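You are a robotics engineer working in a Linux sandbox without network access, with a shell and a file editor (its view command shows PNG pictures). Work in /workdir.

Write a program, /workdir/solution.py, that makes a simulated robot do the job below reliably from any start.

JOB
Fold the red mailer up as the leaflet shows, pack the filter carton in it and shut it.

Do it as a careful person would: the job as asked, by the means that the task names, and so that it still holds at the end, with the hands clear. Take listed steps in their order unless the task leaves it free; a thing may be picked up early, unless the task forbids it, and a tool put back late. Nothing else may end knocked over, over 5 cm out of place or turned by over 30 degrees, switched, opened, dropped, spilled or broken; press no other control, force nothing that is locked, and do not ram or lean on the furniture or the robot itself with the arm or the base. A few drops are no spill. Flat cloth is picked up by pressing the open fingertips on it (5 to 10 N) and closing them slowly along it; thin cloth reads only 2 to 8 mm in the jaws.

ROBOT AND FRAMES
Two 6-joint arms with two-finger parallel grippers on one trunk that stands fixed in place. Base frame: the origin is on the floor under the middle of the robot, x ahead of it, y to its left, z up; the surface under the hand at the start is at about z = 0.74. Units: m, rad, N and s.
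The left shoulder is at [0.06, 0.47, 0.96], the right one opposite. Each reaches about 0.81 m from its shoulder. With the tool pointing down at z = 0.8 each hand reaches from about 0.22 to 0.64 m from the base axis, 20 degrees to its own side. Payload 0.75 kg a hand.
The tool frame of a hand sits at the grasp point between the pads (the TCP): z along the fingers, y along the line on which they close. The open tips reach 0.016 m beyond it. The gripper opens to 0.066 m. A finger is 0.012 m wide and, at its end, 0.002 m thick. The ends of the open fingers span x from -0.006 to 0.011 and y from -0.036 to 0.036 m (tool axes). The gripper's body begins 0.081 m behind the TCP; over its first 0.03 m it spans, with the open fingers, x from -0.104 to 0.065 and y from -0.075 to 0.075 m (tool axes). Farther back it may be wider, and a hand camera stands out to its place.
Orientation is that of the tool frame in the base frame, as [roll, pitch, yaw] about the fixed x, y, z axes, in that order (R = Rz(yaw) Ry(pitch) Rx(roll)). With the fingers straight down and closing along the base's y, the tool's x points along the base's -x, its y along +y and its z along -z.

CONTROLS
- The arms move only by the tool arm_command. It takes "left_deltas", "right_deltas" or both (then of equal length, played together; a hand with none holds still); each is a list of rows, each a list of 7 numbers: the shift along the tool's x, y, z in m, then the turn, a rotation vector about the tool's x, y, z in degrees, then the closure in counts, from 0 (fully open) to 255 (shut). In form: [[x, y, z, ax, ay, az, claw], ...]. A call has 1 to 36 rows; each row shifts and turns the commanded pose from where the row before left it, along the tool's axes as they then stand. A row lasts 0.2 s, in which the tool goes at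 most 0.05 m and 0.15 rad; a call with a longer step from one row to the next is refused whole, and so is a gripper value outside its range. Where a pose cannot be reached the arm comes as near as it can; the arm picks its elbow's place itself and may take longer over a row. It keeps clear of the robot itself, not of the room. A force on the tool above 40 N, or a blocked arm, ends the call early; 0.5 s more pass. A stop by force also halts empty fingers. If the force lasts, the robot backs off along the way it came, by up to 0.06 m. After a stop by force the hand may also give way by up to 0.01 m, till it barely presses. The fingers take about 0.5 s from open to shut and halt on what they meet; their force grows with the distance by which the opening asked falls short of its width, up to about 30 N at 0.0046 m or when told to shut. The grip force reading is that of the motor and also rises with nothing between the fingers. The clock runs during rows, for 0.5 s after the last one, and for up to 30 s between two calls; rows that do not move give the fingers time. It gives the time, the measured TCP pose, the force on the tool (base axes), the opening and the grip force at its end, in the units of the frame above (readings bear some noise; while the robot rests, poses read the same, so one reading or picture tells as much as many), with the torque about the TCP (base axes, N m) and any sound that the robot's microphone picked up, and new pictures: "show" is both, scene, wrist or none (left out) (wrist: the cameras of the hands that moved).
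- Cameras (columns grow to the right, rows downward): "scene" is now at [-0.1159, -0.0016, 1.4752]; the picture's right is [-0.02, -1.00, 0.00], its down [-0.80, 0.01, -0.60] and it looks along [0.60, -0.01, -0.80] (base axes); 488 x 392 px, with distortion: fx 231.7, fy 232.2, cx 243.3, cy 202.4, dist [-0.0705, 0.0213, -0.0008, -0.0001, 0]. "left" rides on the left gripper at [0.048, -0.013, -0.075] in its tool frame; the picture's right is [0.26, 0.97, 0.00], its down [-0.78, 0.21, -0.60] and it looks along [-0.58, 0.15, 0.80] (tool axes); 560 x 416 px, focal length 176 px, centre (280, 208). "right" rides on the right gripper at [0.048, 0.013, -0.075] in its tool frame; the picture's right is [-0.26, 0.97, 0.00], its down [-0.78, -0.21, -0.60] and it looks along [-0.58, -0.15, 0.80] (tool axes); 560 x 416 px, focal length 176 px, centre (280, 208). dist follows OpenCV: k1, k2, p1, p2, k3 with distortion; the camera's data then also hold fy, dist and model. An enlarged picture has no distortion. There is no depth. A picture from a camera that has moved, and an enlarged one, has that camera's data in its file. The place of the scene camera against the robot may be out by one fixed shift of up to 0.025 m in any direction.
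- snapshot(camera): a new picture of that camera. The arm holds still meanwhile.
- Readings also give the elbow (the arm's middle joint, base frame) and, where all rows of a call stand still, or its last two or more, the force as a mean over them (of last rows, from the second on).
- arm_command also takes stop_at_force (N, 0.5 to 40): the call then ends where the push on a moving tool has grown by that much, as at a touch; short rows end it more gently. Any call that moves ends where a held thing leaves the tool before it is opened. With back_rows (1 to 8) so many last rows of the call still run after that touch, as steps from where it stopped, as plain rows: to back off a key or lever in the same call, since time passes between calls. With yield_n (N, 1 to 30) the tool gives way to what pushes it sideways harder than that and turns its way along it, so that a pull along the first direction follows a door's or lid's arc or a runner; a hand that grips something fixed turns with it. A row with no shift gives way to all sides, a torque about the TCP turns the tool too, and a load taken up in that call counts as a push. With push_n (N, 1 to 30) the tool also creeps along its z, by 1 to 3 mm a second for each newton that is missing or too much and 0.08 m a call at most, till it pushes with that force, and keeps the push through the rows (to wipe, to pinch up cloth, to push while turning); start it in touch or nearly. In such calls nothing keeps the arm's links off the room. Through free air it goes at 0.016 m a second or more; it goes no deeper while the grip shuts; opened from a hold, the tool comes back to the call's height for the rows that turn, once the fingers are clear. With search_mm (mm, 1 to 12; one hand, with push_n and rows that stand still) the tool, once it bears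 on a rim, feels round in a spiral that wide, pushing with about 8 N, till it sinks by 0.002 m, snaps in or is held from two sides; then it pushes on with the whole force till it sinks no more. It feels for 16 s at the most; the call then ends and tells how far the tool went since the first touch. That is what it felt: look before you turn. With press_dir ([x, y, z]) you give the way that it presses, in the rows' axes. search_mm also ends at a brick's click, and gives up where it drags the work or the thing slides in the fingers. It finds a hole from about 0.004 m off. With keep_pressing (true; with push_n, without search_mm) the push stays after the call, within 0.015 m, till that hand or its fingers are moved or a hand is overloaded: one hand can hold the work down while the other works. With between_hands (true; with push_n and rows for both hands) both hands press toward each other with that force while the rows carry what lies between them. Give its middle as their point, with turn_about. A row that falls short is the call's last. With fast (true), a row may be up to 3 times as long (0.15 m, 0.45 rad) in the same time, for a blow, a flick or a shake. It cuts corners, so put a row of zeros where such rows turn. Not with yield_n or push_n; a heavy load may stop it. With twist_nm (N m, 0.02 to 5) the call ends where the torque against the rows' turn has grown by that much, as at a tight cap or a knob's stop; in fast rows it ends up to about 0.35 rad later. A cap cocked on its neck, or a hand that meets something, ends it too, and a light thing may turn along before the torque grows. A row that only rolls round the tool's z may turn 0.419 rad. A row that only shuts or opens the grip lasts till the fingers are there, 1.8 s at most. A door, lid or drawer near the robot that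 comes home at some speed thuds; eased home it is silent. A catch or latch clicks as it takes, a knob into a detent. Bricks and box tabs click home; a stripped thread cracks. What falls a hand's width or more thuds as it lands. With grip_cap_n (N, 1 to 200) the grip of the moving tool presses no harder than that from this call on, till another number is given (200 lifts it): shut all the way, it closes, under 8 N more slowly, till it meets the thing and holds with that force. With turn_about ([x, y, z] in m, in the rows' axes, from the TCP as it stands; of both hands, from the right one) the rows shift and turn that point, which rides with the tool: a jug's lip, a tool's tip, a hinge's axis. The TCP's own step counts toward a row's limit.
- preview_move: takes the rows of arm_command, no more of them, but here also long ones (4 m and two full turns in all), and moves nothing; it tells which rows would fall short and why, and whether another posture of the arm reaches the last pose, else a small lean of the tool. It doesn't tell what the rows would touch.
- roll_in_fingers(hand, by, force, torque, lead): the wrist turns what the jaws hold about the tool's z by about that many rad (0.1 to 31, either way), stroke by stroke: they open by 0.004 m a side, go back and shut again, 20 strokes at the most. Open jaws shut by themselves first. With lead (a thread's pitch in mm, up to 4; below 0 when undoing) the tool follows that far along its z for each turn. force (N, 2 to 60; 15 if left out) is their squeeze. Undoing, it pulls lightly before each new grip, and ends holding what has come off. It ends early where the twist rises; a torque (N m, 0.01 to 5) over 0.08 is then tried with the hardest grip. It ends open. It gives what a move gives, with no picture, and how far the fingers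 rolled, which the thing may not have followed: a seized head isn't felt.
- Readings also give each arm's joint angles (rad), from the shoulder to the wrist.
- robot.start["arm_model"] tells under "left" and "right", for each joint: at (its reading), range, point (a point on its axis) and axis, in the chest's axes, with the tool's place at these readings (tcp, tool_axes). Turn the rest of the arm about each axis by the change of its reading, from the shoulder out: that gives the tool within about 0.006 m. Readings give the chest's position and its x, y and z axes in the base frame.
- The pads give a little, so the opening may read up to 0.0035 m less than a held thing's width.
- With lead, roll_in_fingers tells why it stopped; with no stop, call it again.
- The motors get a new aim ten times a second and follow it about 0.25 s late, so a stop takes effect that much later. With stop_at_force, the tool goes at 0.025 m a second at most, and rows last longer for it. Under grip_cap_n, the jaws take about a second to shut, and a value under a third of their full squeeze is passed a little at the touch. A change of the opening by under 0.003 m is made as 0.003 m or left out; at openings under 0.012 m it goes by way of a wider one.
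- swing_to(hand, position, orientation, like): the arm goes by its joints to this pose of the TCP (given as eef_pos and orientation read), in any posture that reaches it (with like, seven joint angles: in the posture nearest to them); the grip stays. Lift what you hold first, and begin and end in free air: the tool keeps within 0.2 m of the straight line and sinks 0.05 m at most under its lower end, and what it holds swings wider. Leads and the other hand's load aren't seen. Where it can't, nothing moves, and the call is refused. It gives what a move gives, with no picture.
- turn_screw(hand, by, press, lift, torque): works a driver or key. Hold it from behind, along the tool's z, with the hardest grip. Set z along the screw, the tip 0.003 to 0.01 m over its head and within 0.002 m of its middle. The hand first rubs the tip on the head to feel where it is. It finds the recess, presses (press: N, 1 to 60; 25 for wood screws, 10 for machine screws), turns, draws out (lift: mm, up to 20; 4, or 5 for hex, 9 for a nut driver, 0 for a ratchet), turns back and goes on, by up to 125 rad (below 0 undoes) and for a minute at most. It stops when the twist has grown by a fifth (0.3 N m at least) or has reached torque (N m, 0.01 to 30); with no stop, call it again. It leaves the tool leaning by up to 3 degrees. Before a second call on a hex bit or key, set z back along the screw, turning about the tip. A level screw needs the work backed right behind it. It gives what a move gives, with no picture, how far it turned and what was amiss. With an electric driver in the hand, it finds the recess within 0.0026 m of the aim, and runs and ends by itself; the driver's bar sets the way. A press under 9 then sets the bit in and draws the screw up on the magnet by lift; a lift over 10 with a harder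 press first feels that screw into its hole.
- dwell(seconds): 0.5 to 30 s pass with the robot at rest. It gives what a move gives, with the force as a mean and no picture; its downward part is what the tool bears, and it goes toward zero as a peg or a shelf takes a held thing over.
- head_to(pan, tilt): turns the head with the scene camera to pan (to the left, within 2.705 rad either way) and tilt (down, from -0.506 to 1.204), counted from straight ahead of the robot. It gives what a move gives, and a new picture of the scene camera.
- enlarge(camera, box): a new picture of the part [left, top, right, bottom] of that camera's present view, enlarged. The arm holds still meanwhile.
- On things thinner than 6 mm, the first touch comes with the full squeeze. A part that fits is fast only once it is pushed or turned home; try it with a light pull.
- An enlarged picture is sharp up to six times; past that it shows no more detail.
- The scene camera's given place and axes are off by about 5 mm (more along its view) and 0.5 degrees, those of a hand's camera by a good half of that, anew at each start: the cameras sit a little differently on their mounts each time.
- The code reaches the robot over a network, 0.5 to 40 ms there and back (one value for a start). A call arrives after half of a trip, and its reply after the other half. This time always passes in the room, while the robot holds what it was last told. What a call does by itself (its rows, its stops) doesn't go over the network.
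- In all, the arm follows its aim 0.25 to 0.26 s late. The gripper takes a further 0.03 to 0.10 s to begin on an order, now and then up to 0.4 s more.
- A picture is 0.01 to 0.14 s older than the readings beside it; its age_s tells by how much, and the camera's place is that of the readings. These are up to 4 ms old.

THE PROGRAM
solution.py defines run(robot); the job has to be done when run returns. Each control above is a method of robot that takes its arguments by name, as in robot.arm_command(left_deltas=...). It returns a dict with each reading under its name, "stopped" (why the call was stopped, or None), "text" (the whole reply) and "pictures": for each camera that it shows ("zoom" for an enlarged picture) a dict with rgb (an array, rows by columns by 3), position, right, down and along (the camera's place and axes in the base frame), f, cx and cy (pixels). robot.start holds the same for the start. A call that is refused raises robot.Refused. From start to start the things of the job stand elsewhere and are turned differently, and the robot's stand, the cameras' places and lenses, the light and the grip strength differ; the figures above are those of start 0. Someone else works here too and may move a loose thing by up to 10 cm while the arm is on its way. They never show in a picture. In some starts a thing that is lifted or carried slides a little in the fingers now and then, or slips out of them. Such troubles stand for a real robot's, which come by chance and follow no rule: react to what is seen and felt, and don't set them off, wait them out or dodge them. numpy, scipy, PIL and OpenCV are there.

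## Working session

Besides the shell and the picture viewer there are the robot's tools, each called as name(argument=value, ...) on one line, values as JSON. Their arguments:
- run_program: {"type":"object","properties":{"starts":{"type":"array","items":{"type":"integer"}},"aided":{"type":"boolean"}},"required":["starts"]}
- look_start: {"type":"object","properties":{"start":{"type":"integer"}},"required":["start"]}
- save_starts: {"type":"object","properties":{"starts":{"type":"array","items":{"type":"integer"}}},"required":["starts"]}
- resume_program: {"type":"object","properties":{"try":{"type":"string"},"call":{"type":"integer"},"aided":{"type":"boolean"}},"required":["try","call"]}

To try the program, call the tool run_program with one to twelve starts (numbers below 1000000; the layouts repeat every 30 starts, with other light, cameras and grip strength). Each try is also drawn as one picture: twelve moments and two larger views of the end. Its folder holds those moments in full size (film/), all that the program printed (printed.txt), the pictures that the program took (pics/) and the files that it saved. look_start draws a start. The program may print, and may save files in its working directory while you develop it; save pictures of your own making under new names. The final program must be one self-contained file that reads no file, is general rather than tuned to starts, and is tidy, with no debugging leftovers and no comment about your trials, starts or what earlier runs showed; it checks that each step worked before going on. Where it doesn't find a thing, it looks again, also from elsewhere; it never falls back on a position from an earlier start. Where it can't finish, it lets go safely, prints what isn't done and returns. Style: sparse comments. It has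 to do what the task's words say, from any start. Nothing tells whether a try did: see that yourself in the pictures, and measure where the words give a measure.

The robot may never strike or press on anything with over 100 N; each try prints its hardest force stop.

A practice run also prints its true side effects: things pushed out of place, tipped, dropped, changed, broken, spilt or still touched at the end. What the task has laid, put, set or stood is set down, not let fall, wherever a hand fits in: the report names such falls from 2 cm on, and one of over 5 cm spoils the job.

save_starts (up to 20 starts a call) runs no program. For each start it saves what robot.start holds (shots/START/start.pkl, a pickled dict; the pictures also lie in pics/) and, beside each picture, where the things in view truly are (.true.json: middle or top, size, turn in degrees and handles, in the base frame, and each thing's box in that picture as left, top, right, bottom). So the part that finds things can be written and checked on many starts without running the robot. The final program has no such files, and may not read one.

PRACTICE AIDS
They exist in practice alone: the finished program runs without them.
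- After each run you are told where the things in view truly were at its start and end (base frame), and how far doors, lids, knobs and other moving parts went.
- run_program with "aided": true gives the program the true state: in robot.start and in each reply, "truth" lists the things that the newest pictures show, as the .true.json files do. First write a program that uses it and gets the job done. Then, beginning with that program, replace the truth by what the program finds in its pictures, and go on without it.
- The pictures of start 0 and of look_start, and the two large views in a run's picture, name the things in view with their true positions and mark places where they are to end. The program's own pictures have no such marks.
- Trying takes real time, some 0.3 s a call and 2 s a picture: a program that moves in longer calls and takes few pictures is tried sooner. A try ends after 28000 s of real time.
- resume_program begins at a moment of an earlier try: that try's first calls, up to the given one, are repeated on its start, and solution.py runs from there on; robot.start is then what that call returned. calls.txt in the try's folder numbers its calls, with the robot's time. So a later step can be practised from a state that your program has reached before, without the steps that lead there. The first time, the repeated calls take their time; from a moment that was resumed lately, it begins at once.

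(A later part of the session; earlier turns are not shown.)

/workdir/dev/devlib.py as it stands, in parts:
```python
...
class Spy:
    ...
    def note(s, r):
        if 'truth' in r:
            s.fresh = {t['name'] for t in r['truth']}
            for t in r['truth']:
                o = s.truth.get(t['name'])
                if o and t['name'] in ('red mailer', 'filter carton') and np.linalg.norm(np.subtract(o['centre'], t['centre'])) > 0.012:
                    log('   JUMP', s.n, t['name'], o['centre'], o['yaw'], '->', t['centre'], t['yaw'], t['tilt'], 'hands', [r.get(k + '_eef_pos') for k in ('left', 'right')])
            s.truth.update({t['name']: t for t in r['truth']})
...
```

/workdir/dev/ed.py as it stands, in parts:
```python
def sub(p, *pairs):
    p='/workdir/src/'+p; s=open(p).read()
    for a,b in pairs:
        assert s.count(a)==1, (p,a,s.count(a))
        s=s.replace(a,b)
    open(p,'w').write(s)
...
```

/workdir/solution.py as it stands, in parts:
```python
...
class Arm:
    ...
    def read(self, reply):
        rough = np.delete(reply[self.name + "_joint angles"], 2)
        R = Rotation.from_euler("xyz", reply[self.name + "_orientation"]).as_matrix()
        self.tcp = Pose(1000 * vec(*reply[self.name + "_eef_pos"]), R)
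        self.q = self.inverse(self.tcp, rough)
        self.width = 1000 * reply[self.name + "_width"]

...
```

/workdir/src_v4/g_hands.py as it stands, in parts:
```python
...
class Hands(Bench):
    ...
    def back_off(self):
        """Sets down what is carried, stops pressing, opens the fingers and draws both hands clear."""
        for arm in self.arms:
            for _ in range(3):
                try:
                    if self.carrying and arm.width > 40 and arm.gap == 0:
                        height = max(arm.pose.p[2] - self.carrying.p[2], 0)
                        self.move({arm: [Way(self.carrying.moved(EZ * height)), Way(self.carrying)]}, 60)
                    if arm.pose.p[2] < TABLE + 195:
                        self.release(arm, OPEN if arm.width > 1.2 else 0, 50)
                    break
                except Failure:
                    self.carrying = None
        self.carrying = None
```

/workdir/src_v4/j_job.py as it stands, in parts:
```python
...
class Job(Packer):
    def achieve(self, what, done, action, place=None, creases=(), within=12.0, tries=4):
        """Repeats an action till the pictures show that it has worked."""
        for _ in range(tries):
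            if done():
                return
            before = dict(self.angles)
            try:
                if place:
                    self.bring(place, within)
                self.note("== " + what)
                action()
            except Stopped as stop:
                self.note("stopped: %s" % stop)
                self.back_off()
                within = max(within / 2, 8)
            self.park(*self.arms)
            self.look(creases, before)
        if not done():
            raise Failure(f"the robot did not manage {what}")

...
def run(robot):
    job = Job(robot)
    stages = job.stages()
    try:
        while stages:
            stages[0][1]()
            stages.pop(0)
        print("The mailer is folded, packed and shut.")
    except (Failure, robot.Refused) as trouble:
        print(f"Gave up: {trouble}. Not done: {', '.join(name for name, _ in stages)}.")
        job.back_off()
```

```bash
cd /workdir && for s in 1 6 8 10 11 13 14 15 16 17 19 9; do echo "--- $s: $(grep -c '\] ==' runs/056_start$s/log.txt) actions"; grep -n "JUMP\|stopped:\|STOPPED" runs/056_start$s/log.txt | grep -v "left the tool" | grep -v "JUMP.*red mailer" | cut -c1-170 | head -8; grep "raised\|grips\|carton in the box" runs/056_start$s/log.txt | cut -c1-70 | tr '\n' ';'; echo; grep '\] ==' runs/056_start$s/log.txt | sed 's/.*== to //; s/ *|.*//' | uniq -c | awk '{$1=$1};1' | tr '\n' ';'; echo; done
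```

```text
--- 1: 14 actions
12:   JUMP 34 filter carton [0.298, -0.258, 0.754] 150.0 -> [0.3, -0.256, 0.77] 150.0 0 hands [[0.3017, 0.3025, 0.9574], [0.3007, -0.2513, 0.7849]]
13:   JUMP 35 filter carton [0.3, -0.256, 0.77] 150.0 -> [0.375, -0.27, 0.773] -90.0 0 hands [[0.3017, 0.3025, 0.9576], [0.3714, -0.2686, 0.7884]]
14:   JUMP 36 filter carton [0.375, -0.27, 0.773] -90.0 -> [0.519, -0.278, 0.77] -90.0 0 hands [[0.3017, 0.3025, 0.9577], [0.5158, -0.2771, 0.7849]]
15:   JUMP 38 filter carton [0.52, -0.279, 0.766] -90.0 -> [0.518, -0.28, 0.754] -90.0 0 hands [[0.3017, 0.3025, 0.9577], [0.5144, -0.2785, 0.7694]]
154:   JUMP 310 filter carton [0.517, -0.281, 0.754] -90.0 -> [0.518, -0.281, 0.771] -90.0 0 hands [[0.2912, 0.2897, 0.9551], [0.5156, -0.2796, 0.7845]]
155:   JUMP 311 filter carton [0.518, -0.281, 0.771] -90.0 -> [0.434, -0.268, 0.776] -179.0 14 hands [[0.2912, 0.2897, 0.9551], [0.4296, -0.263, 0.7894]]
156:   JUMP 312 filter carton [0.434, -0.268, 0.776] -179.0 -> [0.378, 0.008, 0.831] -180.0 14 hands [[0.2912, 0.2897, 0.9551], [0.3729, 0.0139, 0.8448]]
158:   JUMP 313 filter carton [0.378, 0.008, 0.831] -180.0 -> [0.394, 0.009, 0.775] -180.0 14 hands [[0.2912, 0.2897, 0.9551], [0.3885, 0.0144, 0.7881]]
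[29] grips [103. 113. 126.  94.]  | d[-0. -0.] 0 z1 t0 ;[248] raised [6206. 6300. 6296. 6299.]  | d[ 4.5 -1.6] -1 z1 t0 ;[280] raised [7405. 7822. 7822. 7825.]  | d[-0.9 -0.7] -1 z2 t0 ;[303] carton in the box 0.36 [-40.  -30.    2.7] -54  | d[ 1.  -1.5] -;[305] grips [66. 73. 80. 64.]  | d[ 1.  -1.5] -1 z1 t0 ;[319] carton in the box 2.00 [-0.1 10.   2.7] -89  | d[ 0.4 -1.7] -0 z;
1 set the carton aside;2 fold the front wall up;1 get under the lid;1 fold the back wall up;2 fold the ears in;1 set the walls upright;2 lock the side walls;1 pack the carton;2 fold the lid's flaps in;1 shut the lid;
--- 6: 14 actions
12:   JUMP 34 filter carton [0.342, -0.255, 0.754] 91.0 -> [0.344, -0.253, 0.77] 92.0 1 hands [[0.3034, 0.3026, 0.9576], [0.3413, -0.2512, 0.785]]
13:   JUMP 35 filter carton [0.344, -0.253, 0.77] 92.0 -> [0.382, -0.278, 0.773] 90.0 0 hands [[0.3034, 0.3026, 0.9576], [0.3789, -0.2766, 0.7881]]
14:   JUMP 36 filter carton [0.382, -0.278, 0.773] 90.0 -> [0.526, -0.288, 0.771] 90.0 0 hands [[0.3034, 0.3026, 0.9577], [0.5228, -0.286, 0.7857]]
141:   JUMP 278 filter carton [0.526, -0.291, 0.754] 89.0 -> [0.527, -0.291, 0.768] 89.0 1 hands [[0.3009, 0.2872, 0.9564], [0.5246, -0.2888, 0.7837]]
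142:   JUMP 279 filter carton [0.527, -0.291, 0.768] 89.0 -> [0.441, -0.275, 0.772] -1.0 14 hands [[0.3009, 0.2872, 0.9564], [0.4381, -0.2673, 0.7883]]
143:   JUMP 280 filter carton [0.441, -0.275, 0.772] -1.0 -> [0.398, -0.001, 0.831] -1.0 13 hands [[0.3009, 0.2872, 0.9564], [0.3952, 0.005, 0.8503]]
145:   JUMP 281 filter carton [0.398, -0.001, 0.831] -1.0 -> [0.414, -0.001, 0.774] -1.0 14 hands [[0.3009, 0.2872, 0.9564], [0.4102, 0.0063, 0.793]]
[29] grips [140. 114. 130. 106.]  | d[-0.  0.] 0 z1 t0 ;[217] raised [6247. 6415. 6426. 6422.]  | d[ 1.  -0.2] -0 z2 t0 ;[248] raised [7489. 7934. 7924. 7918.]  | d[-1.1  1.1] -0 z2 t0 ;[271] carton in the box 0.37 [ 60.7 -33.8   2.7] 49  | d[-0.6 -0.5] -0;[273] grips [84. 57. 59. 77.]  | d[-0.6 -0.5] -0 z1 t0 ;[287] carton in the box 2.03 [-2.9  9.9  2.7] 92  | d[-0.6 -0.8] -0 z1;
1 set the carton aside;2 fold the front wall up;1 get under the lid;1 fold the back wall up;2 fold the ears in;1 set the walls upright;2 lock the side walls;1 pack the carton;2 fold the lid's flaps in;1 shut the lid;
--- 8: 14 actions
12:   JUMP 34 filter carton [0.409, -0.229, 0.754] 76.0 -> [0.411, -0.227, 0.77] 76.0 0 hands [[0.3032, 0.303, 0.9557], [0.407, -0.225, 0.7838]]
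13:   JUMP 35 filter carton [0.411, -0.227, 0.77] 76.0 -> [0.41, -0.259, 0.775] 89.0 0 hands [[0.3031, 0.3033, 0.9557], [0.4064, -0.2583, 0.7883]]
14:   JUMP 36 filter carton [0.41, -0.259, 0.775] 89.0 -> [0.518, -0.27, 0.771] 90.0 0 hands [[0.3031, 0.3033, 0.9557], [0.514, -0.2694, 0.7849]]
15:   JUMP 38 filter carton [0.519, -0.271, 0.767] 90.0 -> [0.516, -0.272, 0.755] 90.0 0 hands [[0.3031, 0.3033, 0.9558], [0.5123, -0.2712, 0.7685]]
144:   JUMP 287 filter carton [0.516, -0.274, 0.754] 90.0 -> [0.518, -0.273, 0.77] 90.0 0 hands [[0.3, 0.3056, 0.9563], [0.5145, -0.2724, 0.7845]]
145:   JUMP 288 filter carton [0.518, -0.273, 0.77] 90.0 -> [0.431, -0.258, 0.773] -1.0 14 hands [[0.3, 0.3056, 0.9563], [0.4274, -0.2532, 0.7875]]
146:   JUMP 289 filter carton [0.431, -0.258, 0.773] -1.0 -> [0.388, 0.018, 0.832] 0.0 14 hands [[0.3, 0.3056, 0.9563], [0.3834, 0.0225, 0.8471]]
148:   JUMP 290 filter carton [0.388, 0.018, 0.832] 0.0 -> [0.404, 0.018, 0.774] -1.0 14 hands [[0.3, 0.3056, 0.9563], [0.3993, 0.0223, 0.7888]]
[29] grips [137. 113. 128. 107.]  | d[0. 0.] -0 z1 t0 ;[226] raised [6270. 6381. 6388. 6404.]  | d[1.6 1.4] -0 z2 t0 ;[259] raised [7533. 7822. 7817. 7823.]  | d[-3.9  0.7] 1 z2 t0 ;[280] carton in the box 0.37 [ 50.1 -22.4   2.7] 78  | d[-0.4 -0.4] -0;[282] grips [78. 56. 58. 71.]  | d[-0.4 -0.4] -0 z1 t0 ;[296] carton in the box 2.06 [-2.8  9.9  2.7] 92  | d[-0.3  0.2] 0 z1 ;
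1 set the carton aside;2 fold the front wall up;1 get under the lid;1 fold the back wall up;2 fold the ears in;1 set the walls upright;2 lock the side walls;1 pack the carton;2 fold the lid's flaps in;1 shut the lid;
--- 10: 14 actions
12:   JUMP 34 filter carton [0.491, -0.278, 0.754] -47.0 -> [0.491, -0.278, 0.766] -47.0 0 hands [[0.3028, 0.3033, 0.9578], [0.4933, -0.2741, 0.784]]
13:   JUMP 35 filter carton [0.491, -0.278, 0.766] -47.0 -> [0.439, -0.264, 0.77] 90.0 0 hands [[0.3028, 0.3033, 0.9581], [0.4342, -0.2624, 0.7878]]
14:   JUMP 36 filter carton [0.439, -0.264, 0.77] 90.0 -> [0.524, -0.274, 0.769] 91.0 0 hands [[0.3028, 0.3033, 0.9582], [0.5198, -0.2726, 0.7862]]
144:   JUMP 287 filter carton [0.524, -0.273, 0.754] 90.0 -> [0.522, -0.274, 0.766] 90.0 1 hands [[0.2909, 0.2988, 0.9589], [0.5208, -0.2727, 0.7835]]
145:   JUMP 288 filter carton [0.522, -0.274, 0.766] 90.0 -> [0.438, -0.262, 0.771] 1.0 14 hands [[0.291, 0.2988, 0.9589], [0.4325, -0.2595, 0.7879]]
146:   JUMP 289 filter carton [0.438, -0.262, 0.771] 1.0 -> [0.393, 0.012, 0.829] 0.0 14 hands [[0.291, 0.2988, 0.9589], [0.3859, 0.0166, 0.8461]]
148:   JUMP 290 filter carton [0.393, 0.012, 0.829] 0.0 -> [0.41, 0.012, 0.774] 0.0 14 hands [[0.2911, 0.2988, 0.9589], [0.4032, 0.0164, 0.7913]]
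[29] grips [129.  93. 105. 113.]  | d[-0. -0.] 0 z1 t0 ;[225] raised [6166. 6385. 6379. 6364.]  | d[ 1.3 -0. ] 1 z2 t0 ;[258] raised [7478. 7751. 7747. 7740.]  | d[-3.7  0.7] 1 z2 t0 ;[280] carton in the box 0.36 [-59.3 -60.7   2.7] 13  | d[ 0.3 -1.4] 0 ;[282] grips [80. 55. 56. 74.]  | d[ 0.3 -1.4] 0 z1 t0 ;[296] carton in the box 2.03 [-2.7  7.4  2.7] 92  | d[ 0.7 -0.8] 0 z1 ;
1 set the carton aside;2 fold the front wall up;1 get under the lid;1 fold the back wall up;2 fold the ears in;1 set the walls upright;2 lock the side walls;1 pack the carton;2 fold the lid's flaps in;1 shut the lid;
--- 11: 15 actions
12:   JUMP 34 filter carton [0.462, -0.27, 0.754] 82.0 -> [0.463, -0.27, 0.767] 82.0 0 hands [[0.3028, 0.3033, 0.9579], [0.4594, -0.2651, 0.7842]]
13:   JUMP 35 filter carton [0.463, -0.27, 0.767] 82.0 -> [0.439, -0.271, 0.771] 90.0 0 hands [[0.3028, 0.3033, 0.958], [0.4354, -0.2664, 0.7883]]
14:   JUMP 36 filter carton [0.439, -0.271, 0.771] 90.0 -> [0.525, -0.281, 0.77] 91.0 0 hands [[0.3028, 0.3033, 0.9581], [0.5218, -0.2774, 0.7869]]
15:   JUMP 38 filter carton [0.526, -0.28, 0.766] 91.0 -> [0.524, -0.281, 0.754] 91.0 0 hands [[0.3028, 0.3033, 0.9581], [0.521, -0.2773, 0.7708]]
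144:   JUMP 290 filter carton [0.524, -0.281, 0.754] 91.0 -> [0.525, -0.23, 0.754] 91.0 0 hands [[0.2966, 0.2984, 0.9565], [0.5201, -0.2788, 0.8176]]
146:[291] stopped: the carton was moved  | d[-0.8 -0.6] 0 z1 t0 
154:   JUMP 302 filter carton [0.525, -0.231, 0.754] 91.0 -> [0.526, -0.23, 0.77] 91.0 0 hands [[0.2966, 0.2984, 0.9564], [0.5212, -0.2261, 0.7851]]
155:   JUMP 303 filter carton [0.526, -0.23, 0.77] 91.0 -> [0.44, -0.271, 0.774] 1.0 14 hands [[0.2966, 0.2984, 0.9564], [0.4332, -0.2588, 0.7907]]
[29] grips [132. 114. 123. 106.]  | d[0. 0.] 0 z1 t0 ;[234] raised [6090. 6254. 6251. 6251.]  | d[ 2.7 -1.3] 0 z2 t0 ;[265] raised [7547. 7832. 7832. 7834.]  | d[-1.8 -0.3] 0 z2 t0 ;[287] carton in the box 0.35 [60.  -7.7  2.7] 30  | d[-0.8 -0.6] 0 z1 ;[289] grips [78. 65. 66. 71.]  | d[-0.8 -0.6] 0 z1 t0 ;[295] carton in the box 0.35 [ 59.9 -20.2   2.7] 42  | d[-0.8 -0.6] 0 ;[297] grips [87. 60. 61. 81.]  | d[-0.8 -0.6] 0 z1 t0 ;[311] carton in the box 1.98 [-2.6 10.   2.7] 91  | d[-0.4 -1. ] 0 z1 ;
1 set the carton aside;2 fold the front wall up;1 get under the lid;1 fold the back wall up;2 fold the ears in;1 set the walls upright;2 lock the side walls;2 pack the carton;2 fold the lid's flaps in;1 shut the lid;
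--- 13: 14 actions
12:   JUMP 34 filter carton [0.395, -0.322, 0.754] 62.0 -> [0.398, -0.322, 0.77] 62.0 0 hands [[0.303, 0.3028, 0.9571], [0.395, -0.3177, 0.785]]
13:   JUMP 35 filter carton [0.398, -0.322, 0.77] 62.0 -> [0.396, -0.254, 0.776] 90.0 1 hands [[0.303, 0.3028, 0.9572], [0.393, -0.2508, 0.7905]]
14:   JUMP 36 filter carton [0.396, -0.254, 0.776] 90.0 -> [0.52, -0.264, 0.769] 90.0 0 hands [[0.303, 0.3028, 0.9573], [0.518, -0.2611, 0.7846]]
151:   JUMP 307 filter carton [0.519, -0.267, 0.754] 90.0 -> [0.522, -0.266, 0.77] 90.0 0 hands [[0.2949, 0.3167, 0.9573], [0.5188, -0.2623, 0.7852]]
152:   JUMP 308 filter carton [0.522, -0.266, 0.77] 90.0 -> [0.436, -0.254, 0.774] 1.0 14 hands [[0.2949, 0.3167, 0.9575], [0.4307, -0.2428, 0.7902]]
153:   JUMP 309 filter carton [0.436, -0.254, 0.774] 1.0 -> [0.383, 0.022, 0.825] 1.0 14 hands [[0.2949, 0.3168, 0.9576], [0.3772, 0.0326, 0.848]]
155:   JUMP 310 filter carton [0.383, 0.022, 0.825] 1.0 -> [0.4, 0.022, 0.769] 1.0 14 hands [[0.2949, 0.3168, 0.9577], [0.3934, 0.0332, 0.792]]
[29] grips [137. 113. 128. 107.]  | d[ 0. -0.] -0 z1 t0 ;[249] raised [6273. 6364. 6368. 6368.]  | d[ 3.4 -1.6] 1 z2 t0 ;[280] raised [7407. 7854. 7867. 7863.]  | d[0.4 0.3] 0 z2 t0 ;[300] carton in the box 0.35 [-60.5 -57.    2.7] 12  | d[-0.4 -0.3] 1 ;[302] grips [80. 62. 63. 74.]  | d[-0.4 -0.3] 1 z1 t0 ;[316] carton in the box 2.03 [ 0.  10.   2.7] 90  | d[-0.  -0.3] 0 z1 ;
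1 set the carton aside;2 fold the front wall up;1 get under the lid;1 fold the back wall up;2 fold the ears in;1 set the walls upright;2 lock the side walls;1 pack the carton;2 fold the lid's flaps in;1 shut the lid;
--- 14: 14 actions
12:   JUMP 34 filter carton [0.474, -0.262, 0.754] 90.0 -> [0.474, -0.263, 0.771] 90.0 0 hands [[0.302, 0.3034, 0.9542], [0.4711, -0.2609, 0.7852]]
13:   JUMP 35 filter carton [0.474, -0.263, 0.771] 90.0 -> [0.435, -0.264, 0.773] 90.0 0 hands [[0.302, 0.3034, 0.9542], [0.4325, -0.2618, 0.7866]]
14:   JUMP 36 filter carton [0.435, -0.264, 0.773] 90.0 -> [0.521, -0.275, 0.77] 90.0 0 hands [[0.302, 0.3034, 0.9543], [0.5182, -0.2731, 0.7835]]
151:   JUMP 299 filter carton [0.521, -0.276, 0.754] 90.0 -> [0.521, -0.277, 0.767] 90.0 1 hands [[0.3013, 0.3037, 0.9558], [0.5197, -0.2761, 0.7824]]
152:   JUMP 300 filter carton [0.521, -0.277, 0.767] 90.0 -> [0.438, -0.259, 0.774] -1.0 14 hands [[0.3013, 0.3037, 0.9558], [0.4341, -0.2548, 0.7889]]
153:   JUMP 301 filter carton [0.438, -0.259, 0.774] -1.0 -> [0.391, 0.017, 0.832] -1.0 14 hands [[0.3012, 0.3037, 0.9558], [0.3867, 0.0208, 0.8471]]
155:   JUMP 302 filter carton [0.391, 0.017, 0.832] -1.0 -> [0.404, 0.014, 0.774] -1.0 14 hands [[0.3012, 0.3037, 0.9558], [0.3988, 0.0182, 0.7894]]
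[29] grips [138. 114. 129. 105.]  | d[-0.  0.] -0 z1 t0 ;[239] raised [6080. 6227. 6229. 6220.]  | d[0.1 0.3] 1 z2 t1 ;[271] raised [7580. 7876. 7876. 7882.]  | d[-4.1  2.4] 1 z1 t0 ;[292] carton in the box 0.36 [60.1 -6.7  2.7] 31  | d[-0.1 -0.1] -0 z1;[294] grips [80. 57. 59. 73.]  | d[-0.1 -0.1] -0 z1 t0 ;[308] carton in the box 2.09 [-4.8  7.6  2.7] 89  | d[ 0.2 -0.5] -0 z1;
1 set the carton aside;2 fold the front wall up;1 get under the lid;1 fold the back wall up;2 fold the ears in;1 set the walls upright;2 lock the side walls;1 pack the carton;2 fold the lid's flaps in;1 shut the lid;
--- 15: 14 actions
12:   JUMP 34 filter carton [0.44, -0.251, 0.754] -48.0 -> [0.44, -0.25, 0.77] -48.0 0 hands [[0.3028, 0.303, 0.9567], [0.4421, -0.2499, 0.7845]]
13:   JUMP 35 filter carton [0.44, -0.25, 0.77] -48.0 -> [0.431, -0.263, 0.773] 90.0 0 hands [[0.303, 0.3031, 0.9568], [0.4287, -0.2635, 0.7882]]
14:   JUMP 36 filter carton [0.431, -0.263, 0.773] 90.0 -> [0.513, -0.273, 0.77] 90.0 0 hands [[0.303, 0.3031, 0.9569], [0.5108, -0.2741, 0.7851]]
15:   JUMP 38 filter carton [0.516, -0.273, 0.766] 90.0 -> [0.514, -0.274, 0.754] 90.0 0 hands [[0.303, 0.3031, 0.957], [0.512, -0.2745, 0.7693]]
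159:   JUMP 327 filter carton [0.514, -0.275, 0.754] 90.0 -> [0.514, -0.275, 0.77] 90.0 0 hands [[0.2897, 0.3026, 0.9561], [0.5122, -0.2758, 0.785]]
160:   JUMP 328 filter carton [0.514, -0.275, 0.77] 90.0 -> [0.431, -0.262, 0.773] -1.0 14 hands [[0.2897, 0.3026, 0.9561], [0.428, -0.2604, 0.7874]]
161:   JUMP 329 filter carton [0.431, -0.262, 0.773] -1.0 -> [0.385, 0.013, 0.829] -1.0 14 hands [[0.2897, 0.3026, 0.9561], [0.3832, 0.0131, 0.8432]]
163:   JUMP 330 filter carton [0.385, 0.013, 0.829] -1.0 -> [0.401, 0.013, 0.774] -1.0 14 hands [[0.2897, 0.3026, 0.9561], [0.3989, 0.0138, 0.7879]]
[29] grips [133.  78.  95. 113.]  | d[ 0. -0.] -0 z1 t0 ;[266] raised [6180. 6293. 6293. 6292.]  | d[ 3.6 -0.8] -1 z2 t0 ;[297] raised [7519. 7878. 7888. 7878.]  | d[-2.2  1. ] -1 z2 t0 ;[320] carton in the box 0.37 [ 45.3 -19.3   2.7] 79  | d[ 0.6 -0.1] -1;[322] grips [82. 65. 66. 76.]  | d[ 0.6 -0.1] -1 z1 t0 ;[336] carton in the box 2.08 [-2.7  7.4  2.7] 91  | d[-0.2 -0.6] -0 z1;
1 set the carton aside;2 fold the front wall up;1 get under the lid;1 fold the back wall up;2 fold the ears in;1 set the walls upright;2 lock the side walls;1 pack the carton;2 fold the lid's flaps in;1 shut the lid;
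--- 16: 14 actions
12:   JUMP 34 filter carton [0.449, -0.256, 0.754] 43.0 -> [0.449, -0.256, 0.767] 43.0 0 hands [[0.3062, 0.3008, 0.9591], [0.4478, -0.2533, 0.7819]]
13:   JUMP 36 filter carton [0.447, -0.257, 0.771] 90.0 -> [0.533, -0.267, 0.773] 91.0 0 hands [[0.3062, 0.3008, 0.9593], [0.5312, -0.2652, 0.788]]
14:   JUMP 38 filter carton [0.534, -0.268, 0.768] 91.0 -> [0.533, -0.268, 0.754] 90.0 0 hands [[0.3062, 0.3008, 0.9593], [0.5308, -0.2665, 0.7694]]
142:   JUMP 279 filter carton [0.532, -0.271, 0.754] 90.0 -> [0.533, -0.27, 0.768] 90.0 0 hands [[0.3042, 0.306, 0.9569], [0.531, -0.2687, 0.7839]]
143:   JUMP 280 filter carton [0.533, -0.27, 0.768] 90.0 -> [0.447, -0.254, 0.772] 0.0 14 hands [[0.3042, 0.306, 0.9569], [0.4437, -0.2488, 0.7884]]
144:   JUMP 281 filter carton [0.447, -0.254, 0.772] 0.0 -> [0.405, 0.022, 0.83] 0.0 14 hands [[0.3041, 0.306, 0.9569], [0.4016, 0.0264, 0.8468]]
146:   JUMP 282 filter carton [0.405, 0.022, 0.83] 0.0 -> [0.421, 0.023, 0.777] 0.0 14 hands [[0.3041, 0.306, 0.9569], [0.4169, 0.0284, 0.7937]]
147:   JUMP 283 filter carton [0.421, 0.023, 0.777] 0.0 -> [0.424, 0.021, 0.764] 0.0 14 hands [[0.3041, 0.306, 0.9569], [0.4202, 0.0264, 0.7805]]
[29] grips [138. 112. 129. 108.]  | d[0. 0.] -0 z1 t0 ;[217] raised [6371. 6524. 6531. 6531.]  | d[ 3.5 -1. ] -0 z2 t0 ;[249] raised [7420. 7794. 7792. 7793.]  | d[-1.9  0.3] -0 z2 t0 ;[272] carton in the box 0.38 [ 60.2 -11.6   2.7] 79  | d[ 0.5 -1.2] 0 ;[274] grips [73. 53. 52. 68.]  | d[ 0.5 -1.2] 0 z1 t0 ;[288] carton in the box 2.03 [-2.8  9.9  2.7] 92  | d[ 0.2 -0.7] -0 z1;
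1 set the carton aside;2 fold the front wall up;1 get under the lid;1 fold the back wall up;2 fold the ears in;1 set the walls upright;2 lock the side walls;1 pack the carton;2 fold the lid's flaps in;1 shut the lid;
--- 17: 14 actions
12:   JUMP 34 filter carton [0.472, -0.245, 0.754] 105.0 -> [0.473, -0.245, 0.77] 105.0 0 hands [[0.3038, 0.3006, 0.9606], [0.4763, -0.2442, 0.7861]]
13:   JUMP 35 filter carton [0.473, -0.245, 0.77] 105.0 -> [0.433, -0.264, 0.773] -90.0 0 hands [[0.3036, 0.3006, 0.9608], [0.4292, -0.2654, 0.7893]]
14:   JUMP 36 filter carton [0.433, -0.264, 0.773] -90.0 -> [0.517, -0.272, 0.77] -89.0 0 hands [[0.3036, 0.3006, 0.9608], [0.5137, -0.2723, 0.7862]]
147:   JUMP 296 filter carton [0.517, -0.274, 0.754] -89.0 -> [0.518, -0.273, 0.768] -89.0 0 hands [[0.29, 0.3069, 0.9543], [0.5156, -0.2743, 0.7869]]
148:   JUMP 297 filter carton [0.518, -0.273, 0.768] -89.0 -> [0.433, -0.263, 0.77] -179.0 14 hands [[0.29, 0.3069, 0.9543], [0.4276, -0.2615, 0.7878]]
149:   JUMP 298 filter carton [0.433, -0.263, 0.77] -179.0 -> [0.387, 0.012, 0.826] -180.0 14 hands [[0.29, 0.3069, 0.9543], [0.382, 0.0145, 0.8418]]
151:   JUMP 299 filter carton [0.387, 0.012, 0.826] -180.0 -> [0.398, 0.016, 0.77] -180.0 14 hands [[0.29, 0.3069, 0.9543], [0.3935, 0.0175, 0.787]]
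[29] grips [115. 114. 130.  81.]  | d[ 0. -0.] -0 z1 t0 ;[233] raised [6184. 6432. 6431. 6432.]  | d[-0.3 -0.6] -1 z2 t0 ;[266] raised [7336. 7756. 7753. 7755.]  | d[-1.6 -0.6] -1 z2 t0 ;[289] carton in the box 0.36 [-42.4 -25.2   2.7] -78  | d[1.1 0.1] -1 ;[291] grips [63. 75. 82. 61.]  | d[1.1 0.1] -1 z1 t0 ;[305] carton in the box 1.99 [-2.5  7.5  2.7] -90  | d[ 0.3 -0.7] -1 z;
1 set the carton aside;2 fold the front wall up;1 get under the lid;1 fold the back wall up;2 fold the ears in;1 set the walls upright;2 lock the side walls;1 pack the carton;2 fold the lid's flaps in;1 shut the lid;
--- 19: 14 actions
12:   JUMP 34 filter carton [0.379, -0.327, 0.754] 134.0 -> [0.379, -0.327, 0.769] 134.0 0 hands [[0.3022, 0.303, 0.9577], [0.3796, -0.3279, 0.7842]]
13:   JUMP 35 filter carton [0.379, -0.327, 0.769] 134.0 -> [0.374, -0.256, 0.773] -90.0 0 hands [[0.3022, 0.303, 0.9579], [0.375, -0.2575, 0.7878]]
14:   JUMP 36 filter carton [0.374, -0.256, 0.773] -90.0 -> [0.518, -0.265, 0.77] -90.0 0 hands [[0.3022, 0.303, 0.958], [0.5188, -0.2656, 0.7849]]
15:   JUMP 38 filter carton [0.519, -0.264, 0.767] -90.0 -> [0.516, -0.266, 0.755] -90.0 1 hands [[0.3022, 0.303, 0.9581], [0.5169, -0.2667, 0.7698]]
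133:   JUMP 256 filter carton [0.516, -0.267, 0.754] -90.0 -> [0.516, -0.267, 0.768] -90.0 0 hands [[0.2929, 0.3093, 0.9544], [0.5146, -0.2678, 0.7836]]
134:   JUMP 257 filter carton [0.516, -0.267, 0.768] -90.0 -> [0.436, -0.254, 0.773] -179.0 14 hands [[0.2929, 0.3093, 0.9544], [0.4329, -0.2522, 0.7881]]
135:   JUMP 258 filter carton [0.436, -0.254, 0.773] -179.0 -> [0.389, 0.022, 0.832] -179.0 14 hands [[0.2931, 0.3093, 0.9545], [0.388, 0.0231, 0.8466]]
137:   JUMP 259 filter carton [0.389, 0.022, 0.832] -179.0 -> [0.405, 0.022, 0.775] -179.0 14 hands [[0.2931, 0.3093, 0.9545], [0.4035, 0.0227, 0.7893]]
[29] grips [109. 112. 129.  96.]  | d[-0. -0.] 0 z1 t0 ;[195] raised [6218. 6312. 6315. 6307.]  | d[2.9 0.6] 0 z1 t0 ;[227] raised [7458. 7783. 7785. 7785.]  | d[-1.2  1.5] -0 z2 t0 ;[249] carton in the box 0.37 [59.9 -8.   2.7] 30  | d[-0.3 -0.6] 0 z1 ;[251] grips [71. 69. 75. 71.]  | d[-0.3 -0.6] 0 z1 t0 ;[265] carton in the box 1.99 [-17.5   7.5   2.7] 90  | d[-0.8 -0.7] 0 ;
1 set the carton aside;2 fold the front wall up;1 get under the lid;1 fold the back wall up;2 fold the ears in;1 set the walls upright;2 lock the side walls;1 pack the carton;2 fold the lid's flaps in;1 shut the lid;
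--- 9: 14 actions
142:   JUMP 296 filter carton [0.502, -0.257, 0.754] 96.0 -> [0.505, -0.256, 0.771] 96.0 0 hands [[0.295, 0.3097, 0.9543], [0.5068, -0.2582, 0.7856]]
143:   JUMP 297 filter carton [0.505, -0.256, 0.771] 96.0 -> [0.431, -0.254, 0.776] -180.0 14 hands [[0.2952, 0.3097, 0.9545], [0.4275, -0.2575, 0.7893]]
144:   JUMP 298 filter carton [0.431, -0.254, 0.776] -180.0 -> [0.38, 0.018, 0.833] 180.0 14 hands [[0.2953, 0.3097, 0.9545], [0.3774, 0.0155, 0.8432]]
146:   JUMP 299 filter carton [0.38, 0.018, 0.833] 180.0 -> [0.396, 0.02, 0.777] 179.0 14 hands [[0.2954, 0.3097, 0.9546], [0.3938, 0.017, 0.7875]]
[236] raised [6318. 6372. 6362. 6358.]  | d[ 2.4 -3.7] 1 z2 t0 ;[266] raised [7451. 7798. 7797. 7792.]  | d[-3.   0.3] -0 z2 t0 ;[289] carton in the box 0.40 [60.  -2.   2.7] 54  | d[-0.4 -1.3] 1 z1 ;[291] grips [67. 91. 93. 60.]  | d[-0.4 -1.3] 1 z1 t0 ;[305] carton in the box 1.99 [-0.2  7.5  2.7] -89  | d[-1.  -1.6] 1 z1;
3 fold the front wall up;1 get under the lid;1 fold the back wall up;2 fold the ears in;1 set the walls upright;2 lock the side walls;1 pack the carton;2 fold the lid's flaps in;1 shut the lid;
```

```bash
cd /workdir && for s in 1 6 8 10 11 13 14 15 16 17 19 9; do echo "--- $s"; grep "\] lid (\(50\|62\|71\|72\)" runs/056_start$s/log.txt | sed 's/.*| //' | tr '\n' ';'; echo; done; cat runs/056_start1/printed.txt
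```

```text
--- 1
d[ 1.9 -1.6] -1 z1 t0 lid=45;d[2.9 4.4] -1 z1 t0 lid=65 tuck=108;d[2.9 4.4] -1 z1 t0 lid=76 tuck=104;d[2.9 4.4] -1 z1 t0 tuck=100;
--- 6
d[-1.7  0.2] -1 z1 t0 lid=45;d[0.  4.3] 0 z1 t0 lid=64 tuck=108;d[-0.1  5.3] 0 z1 t0 lid=74 tuck=104;d[-0.1  5.3] 0 z1 t0 tuck=101;
--- 8
d[-1.4 -0.5] 0 z1 t0 lid=46;d[-1.5  3.5] 0 z1 t0 lid=64 tuck=108;d[-0.5  3.5] 0 z1 t0 lid=74 tuck=104;d[-0.6  4.5] 0 z1 t0 tuck=101;
--- 10
d[ 1.  -1.3] 1 z1 t0 lid=48;d[1.9 1.7] 1 z1 t0 lid=66 tuck=112;d[2.8 6.7] 1 z1 t0 lid=79 tuck=99;d[2.8 6.7] 1 z1 t0 ;
--- 11
d[-0.6 -0.1] -0 z1 t0 lid=46 tuck=114;d[-0.4  4.9] -0 z1 t0 lid=65 tuck=107;d[-0.4  4.9] -0 z1 t0 lid=76 tuck=102;d[-0.3  5.9] -0 z1 t0 tuck=100;
--- 13
d[ 1.2 -3.7] 1 z1 t0 lid=43 tuck=118;d[2.  1.3] 1 z1 t0 lid=65 tuck=112;d[2.9 2.4] 1 z1 t0 lid=75 tuck=108;d[2.9 3.3] 1 z1 t0 tuck=101;
--- 14
d[1.  0.9] 0 z1 t0 lid=47 tuck=110;d[1.9 7.9] 0 z1 t0 lid=62 tuck=103;d[2.9 8. ] 0 z1 t0 lid=77 tuck=100;d[2.9 8. ] 0 z1 t0 ;
--- 15
d[ 0.1 -0.4] -1 z1 t0 lid=48 tuck=116;d[1.  2.6] -1 z1 t0 lid=67 tuck=110;d[1.  3.6] -1 z1 t0 lid=78 tuck=104;d[1.  3.6] -1 z1 t0 tuck=99;
--- 16
d[-0.3 -3. ] -0 z1 t0 lid=42 tuck=120;d[-1.2  2. ] -1 z1 t0 lid=63 tuck=114;d[0.8 3. ] -1 z1 t0 lid=73 tuck=110;d[0.8 5. ] -1 z1 t0 tuck=102;
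--- 17
d[ 1.6 -1.6] -1 z1 t0 lid=43 tuck=118;d[2.7 3.4] -1 z1 t0 lid=65 tuck=110;d[3.7 4.4] -1 z1 t0 lid=75 tuck=106;d[3.7 5.4] -1 z1 t0 tuck=101;
--- 19
d[-1.2  0.1] 0 z1 t0 lid=44 tuck=115;d[-0.4  5.2] 0 z1 t0 lid=64 tuck=108;d[0.6 5.2] -1 z1 t0 lid=74 tuck=104;d[0.6 6.2] 0 z1 t0 tuck=102;
--- 9
d[-0.3 -1.9] 1 z1 t0 lid=44;d[-0.8  4.1] -0 z1 t0 lid=66 tuck=108;d[0.2 4.2] 1 z1 t0 lid=76 tuck=103;d[0.2 4.2] 1 z1 t0 tuck=100;
stages done; robot s 909.9
```

```bash
cd /workdir; for s in 1 6 8 10 11 13 14 15 16 17 19 9; do grep SEEN runs/056_start$s/log.txt | tail -1 | cut -c1-200; done
```

```text
[379] t910 SEEN [397.6  11.4] -91 h0.94 front=90 back=91 lid=91 tuck=87 Louter=90 Lwing=89 Router=90 Rwing=90 | off[ 0.3 -0.8] -1.0 
[346] t873 SEEN [407.2   9.2] -95 h0.91 front=90 back=91 lid=91 tuck=88 Louter=90 Lwing=92 Router=90 Rwing=90 | off[-0.3 -0.4] 0.2 
[355] t883 SEEN [404.6  11.7] -92 h0.93 front=90 back=91 lid=91 tuck=88 Louter=90 Lwing=88 Router=90 Rwing=90 | off[-0.7 -0.6] 0.5 
[358] t885 SEEN [410.7   9.7] -91 h0.94 front=90 back=91 lid=91 tuck=87 Louter=90 Lwing=90 Router=90 Rwing=90 | off[-0.3 -1.6] 0.2 
[370] t894 SEEN [403.7  14.1] -89 h0.94 front=90 back=91 lid=91 tuck=88 Louter=90 Lwing=89 Router=90 Rwing=91 | off[ 0.2 -0.8] 0.2 
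[376] t905 SEEN [398.8   8.9] -92 h0.94 front=89 back=91 lid=91 tuck=84 Louter=90 Lwing=89 Router=90 Rwing=90 | off[-0.6 -0.3] 0.4 TRUE tuck=88
[368] t894 SEEN [405.9  10.2] -90 h0.94 front=90 back=91 lid=91 tuck=88 Louter=90 Lwing=91 Router=90 Rwing=90 | off[ 0.1 -1. ] -0.5 
[396] t940 SEEN [408.3  11.1] -92 h0.94 front=90 back=91 lid=91 tuck=87 Louter=90 Lwing=89 Router=90 Rwing=89 | off[ 0.9 -1.1] -0.7 
[347] t869 SEEN [408.1  10.3] -91 h0.91 front=90 back=91 lid=90 tuck=87 Louter=90 Lwing=90 Router=90 Rwing=91 | off[ 0.2 -0.9] -0.6 
[364] t885 SEEN [411.2   8.1] -90 h0.94 front=90 back=91 lid=91 tuck=87 Louter=90 Lwing=91 Router=90 Rwing=92 | off[0.6 0. ] -0.7 
[324] t849 SEEN [406.1  11.5] -93 h0.91 front=90 back=91 lid=91 tuck=87 Louter=90 Lwing=89 Router=90 Rwing=90 | off[-0.2 -0.3] -0.4 
[365] t880 SEEN [401.6   9.7] -94 h0.94 front=90 back=91 lid=91 tuck=87 Louter=90 Lwing=91 Router=90 Rwing=88 | off[-0.5 -2.1] 0.9 
```

```bash
cd /workdir && cat dev/ed.py && cat > build.py <<'EOF'
import sys,glob,base64,zlib,pickle,re
src=''.join(open(f).read() for f in sorted(glob.glob('/workdir/src/*.py')))
if len(sys.argv)>1:
    src+=open('/workdir/dev/devlib.py').read()+open(sys.argv[1]).read()
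    raw=open(sys.argv[2],'rb').read() if len(sys.argv)>2 else b''
    src+='\nSTATE=%r\n'%base64.b64encode(raw).decode()
    if raw: print('resume at call',pickle.loads(zlib.decompress(raw))[2])
else:
    src=''.join(l for l in src.splitlines(True) if not re.match(r'\s*(self\.note\w*\(|arm\.quality)',l))
    assert 'note' not in src
compile(src,'solution.py','exec'); open('/workdir/solution.py','w').write(src)
EOF
python3 - <<'EOF'
exec(open('dev/ed.py').read())
sub('j_job.py',
('''                self.note("stopped: %s" % stop)
                self.back_off()
''','''                self.note("stopped: %s" % stop)
                print(f"Broke off trying {what}: {str(stop).split('.')[0]}.")
                self.back_off()
'''),
('''    except (Failure, robot.Refused) as trouble:
''','''    except Exception as trouble:
'''))
sub('g_hands.py',('''                except Failure:
                    self.carrying = None
''','''                except (Failure, self.robot.Refused):
                    self.carrying = None
'''))
EOF
python3 build.py && wc solution.py && python3 -m pyflakes solution.py 2>&1 | head; awk 'length>125' solution.py | wc -l; grep -h STOPPED runs/05[34]*/log.txt | cut -c1-100 | sed 's/STOPPED [0-9]*//' | sort | uniq -c | sort -rn | head -5
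```

```text
def sub(p, *pairs):
    p='/workdir/src/'+p; s=open(p).read()
    for a,b in pairs:
        assert s.count(a)==1, (p,a,s.count(a))
        s=s.replace(a,b)
    open(p,'w').write(s)
def between(p, start, end, new):
    p='/workdir/src/'+p; s=open(p).read(); i=s.index(start); j=s.index(end,i) if end else len(s)
    open(p,'w').write(s[:i]+new+s[j:])
 1600  9453 76450 solution.py
python3.13: No module named pyflakes
1
     13     stopped in row 3 (left hand): the held thing left the tool; the commanded pose is now
     12     stopped in row 3 (right hand): the held thing left the tool; the commanded pose is no
      4     stopped in row 2 (left hand): the held thing left the tool; the commanded pose is now
      2     stopped in row 5 (right hand): the held thing left the tool; the commanded pose is no
      1     stopped in row 3 (right hand): the force on the tool passed its limit at 40 N (the re
```

```bash
cd /workdir && python3 - <<'EOF'
exec(open('dev/ed.py').read())
sub('j_job.py',('''{str(stop).split('.')[0]}.")''','''{stop}")'''))
EOF
python3 build.py && cp solution.py clean_v4.py && cp -r src/* src_v4/
```

```text
(no output)
```

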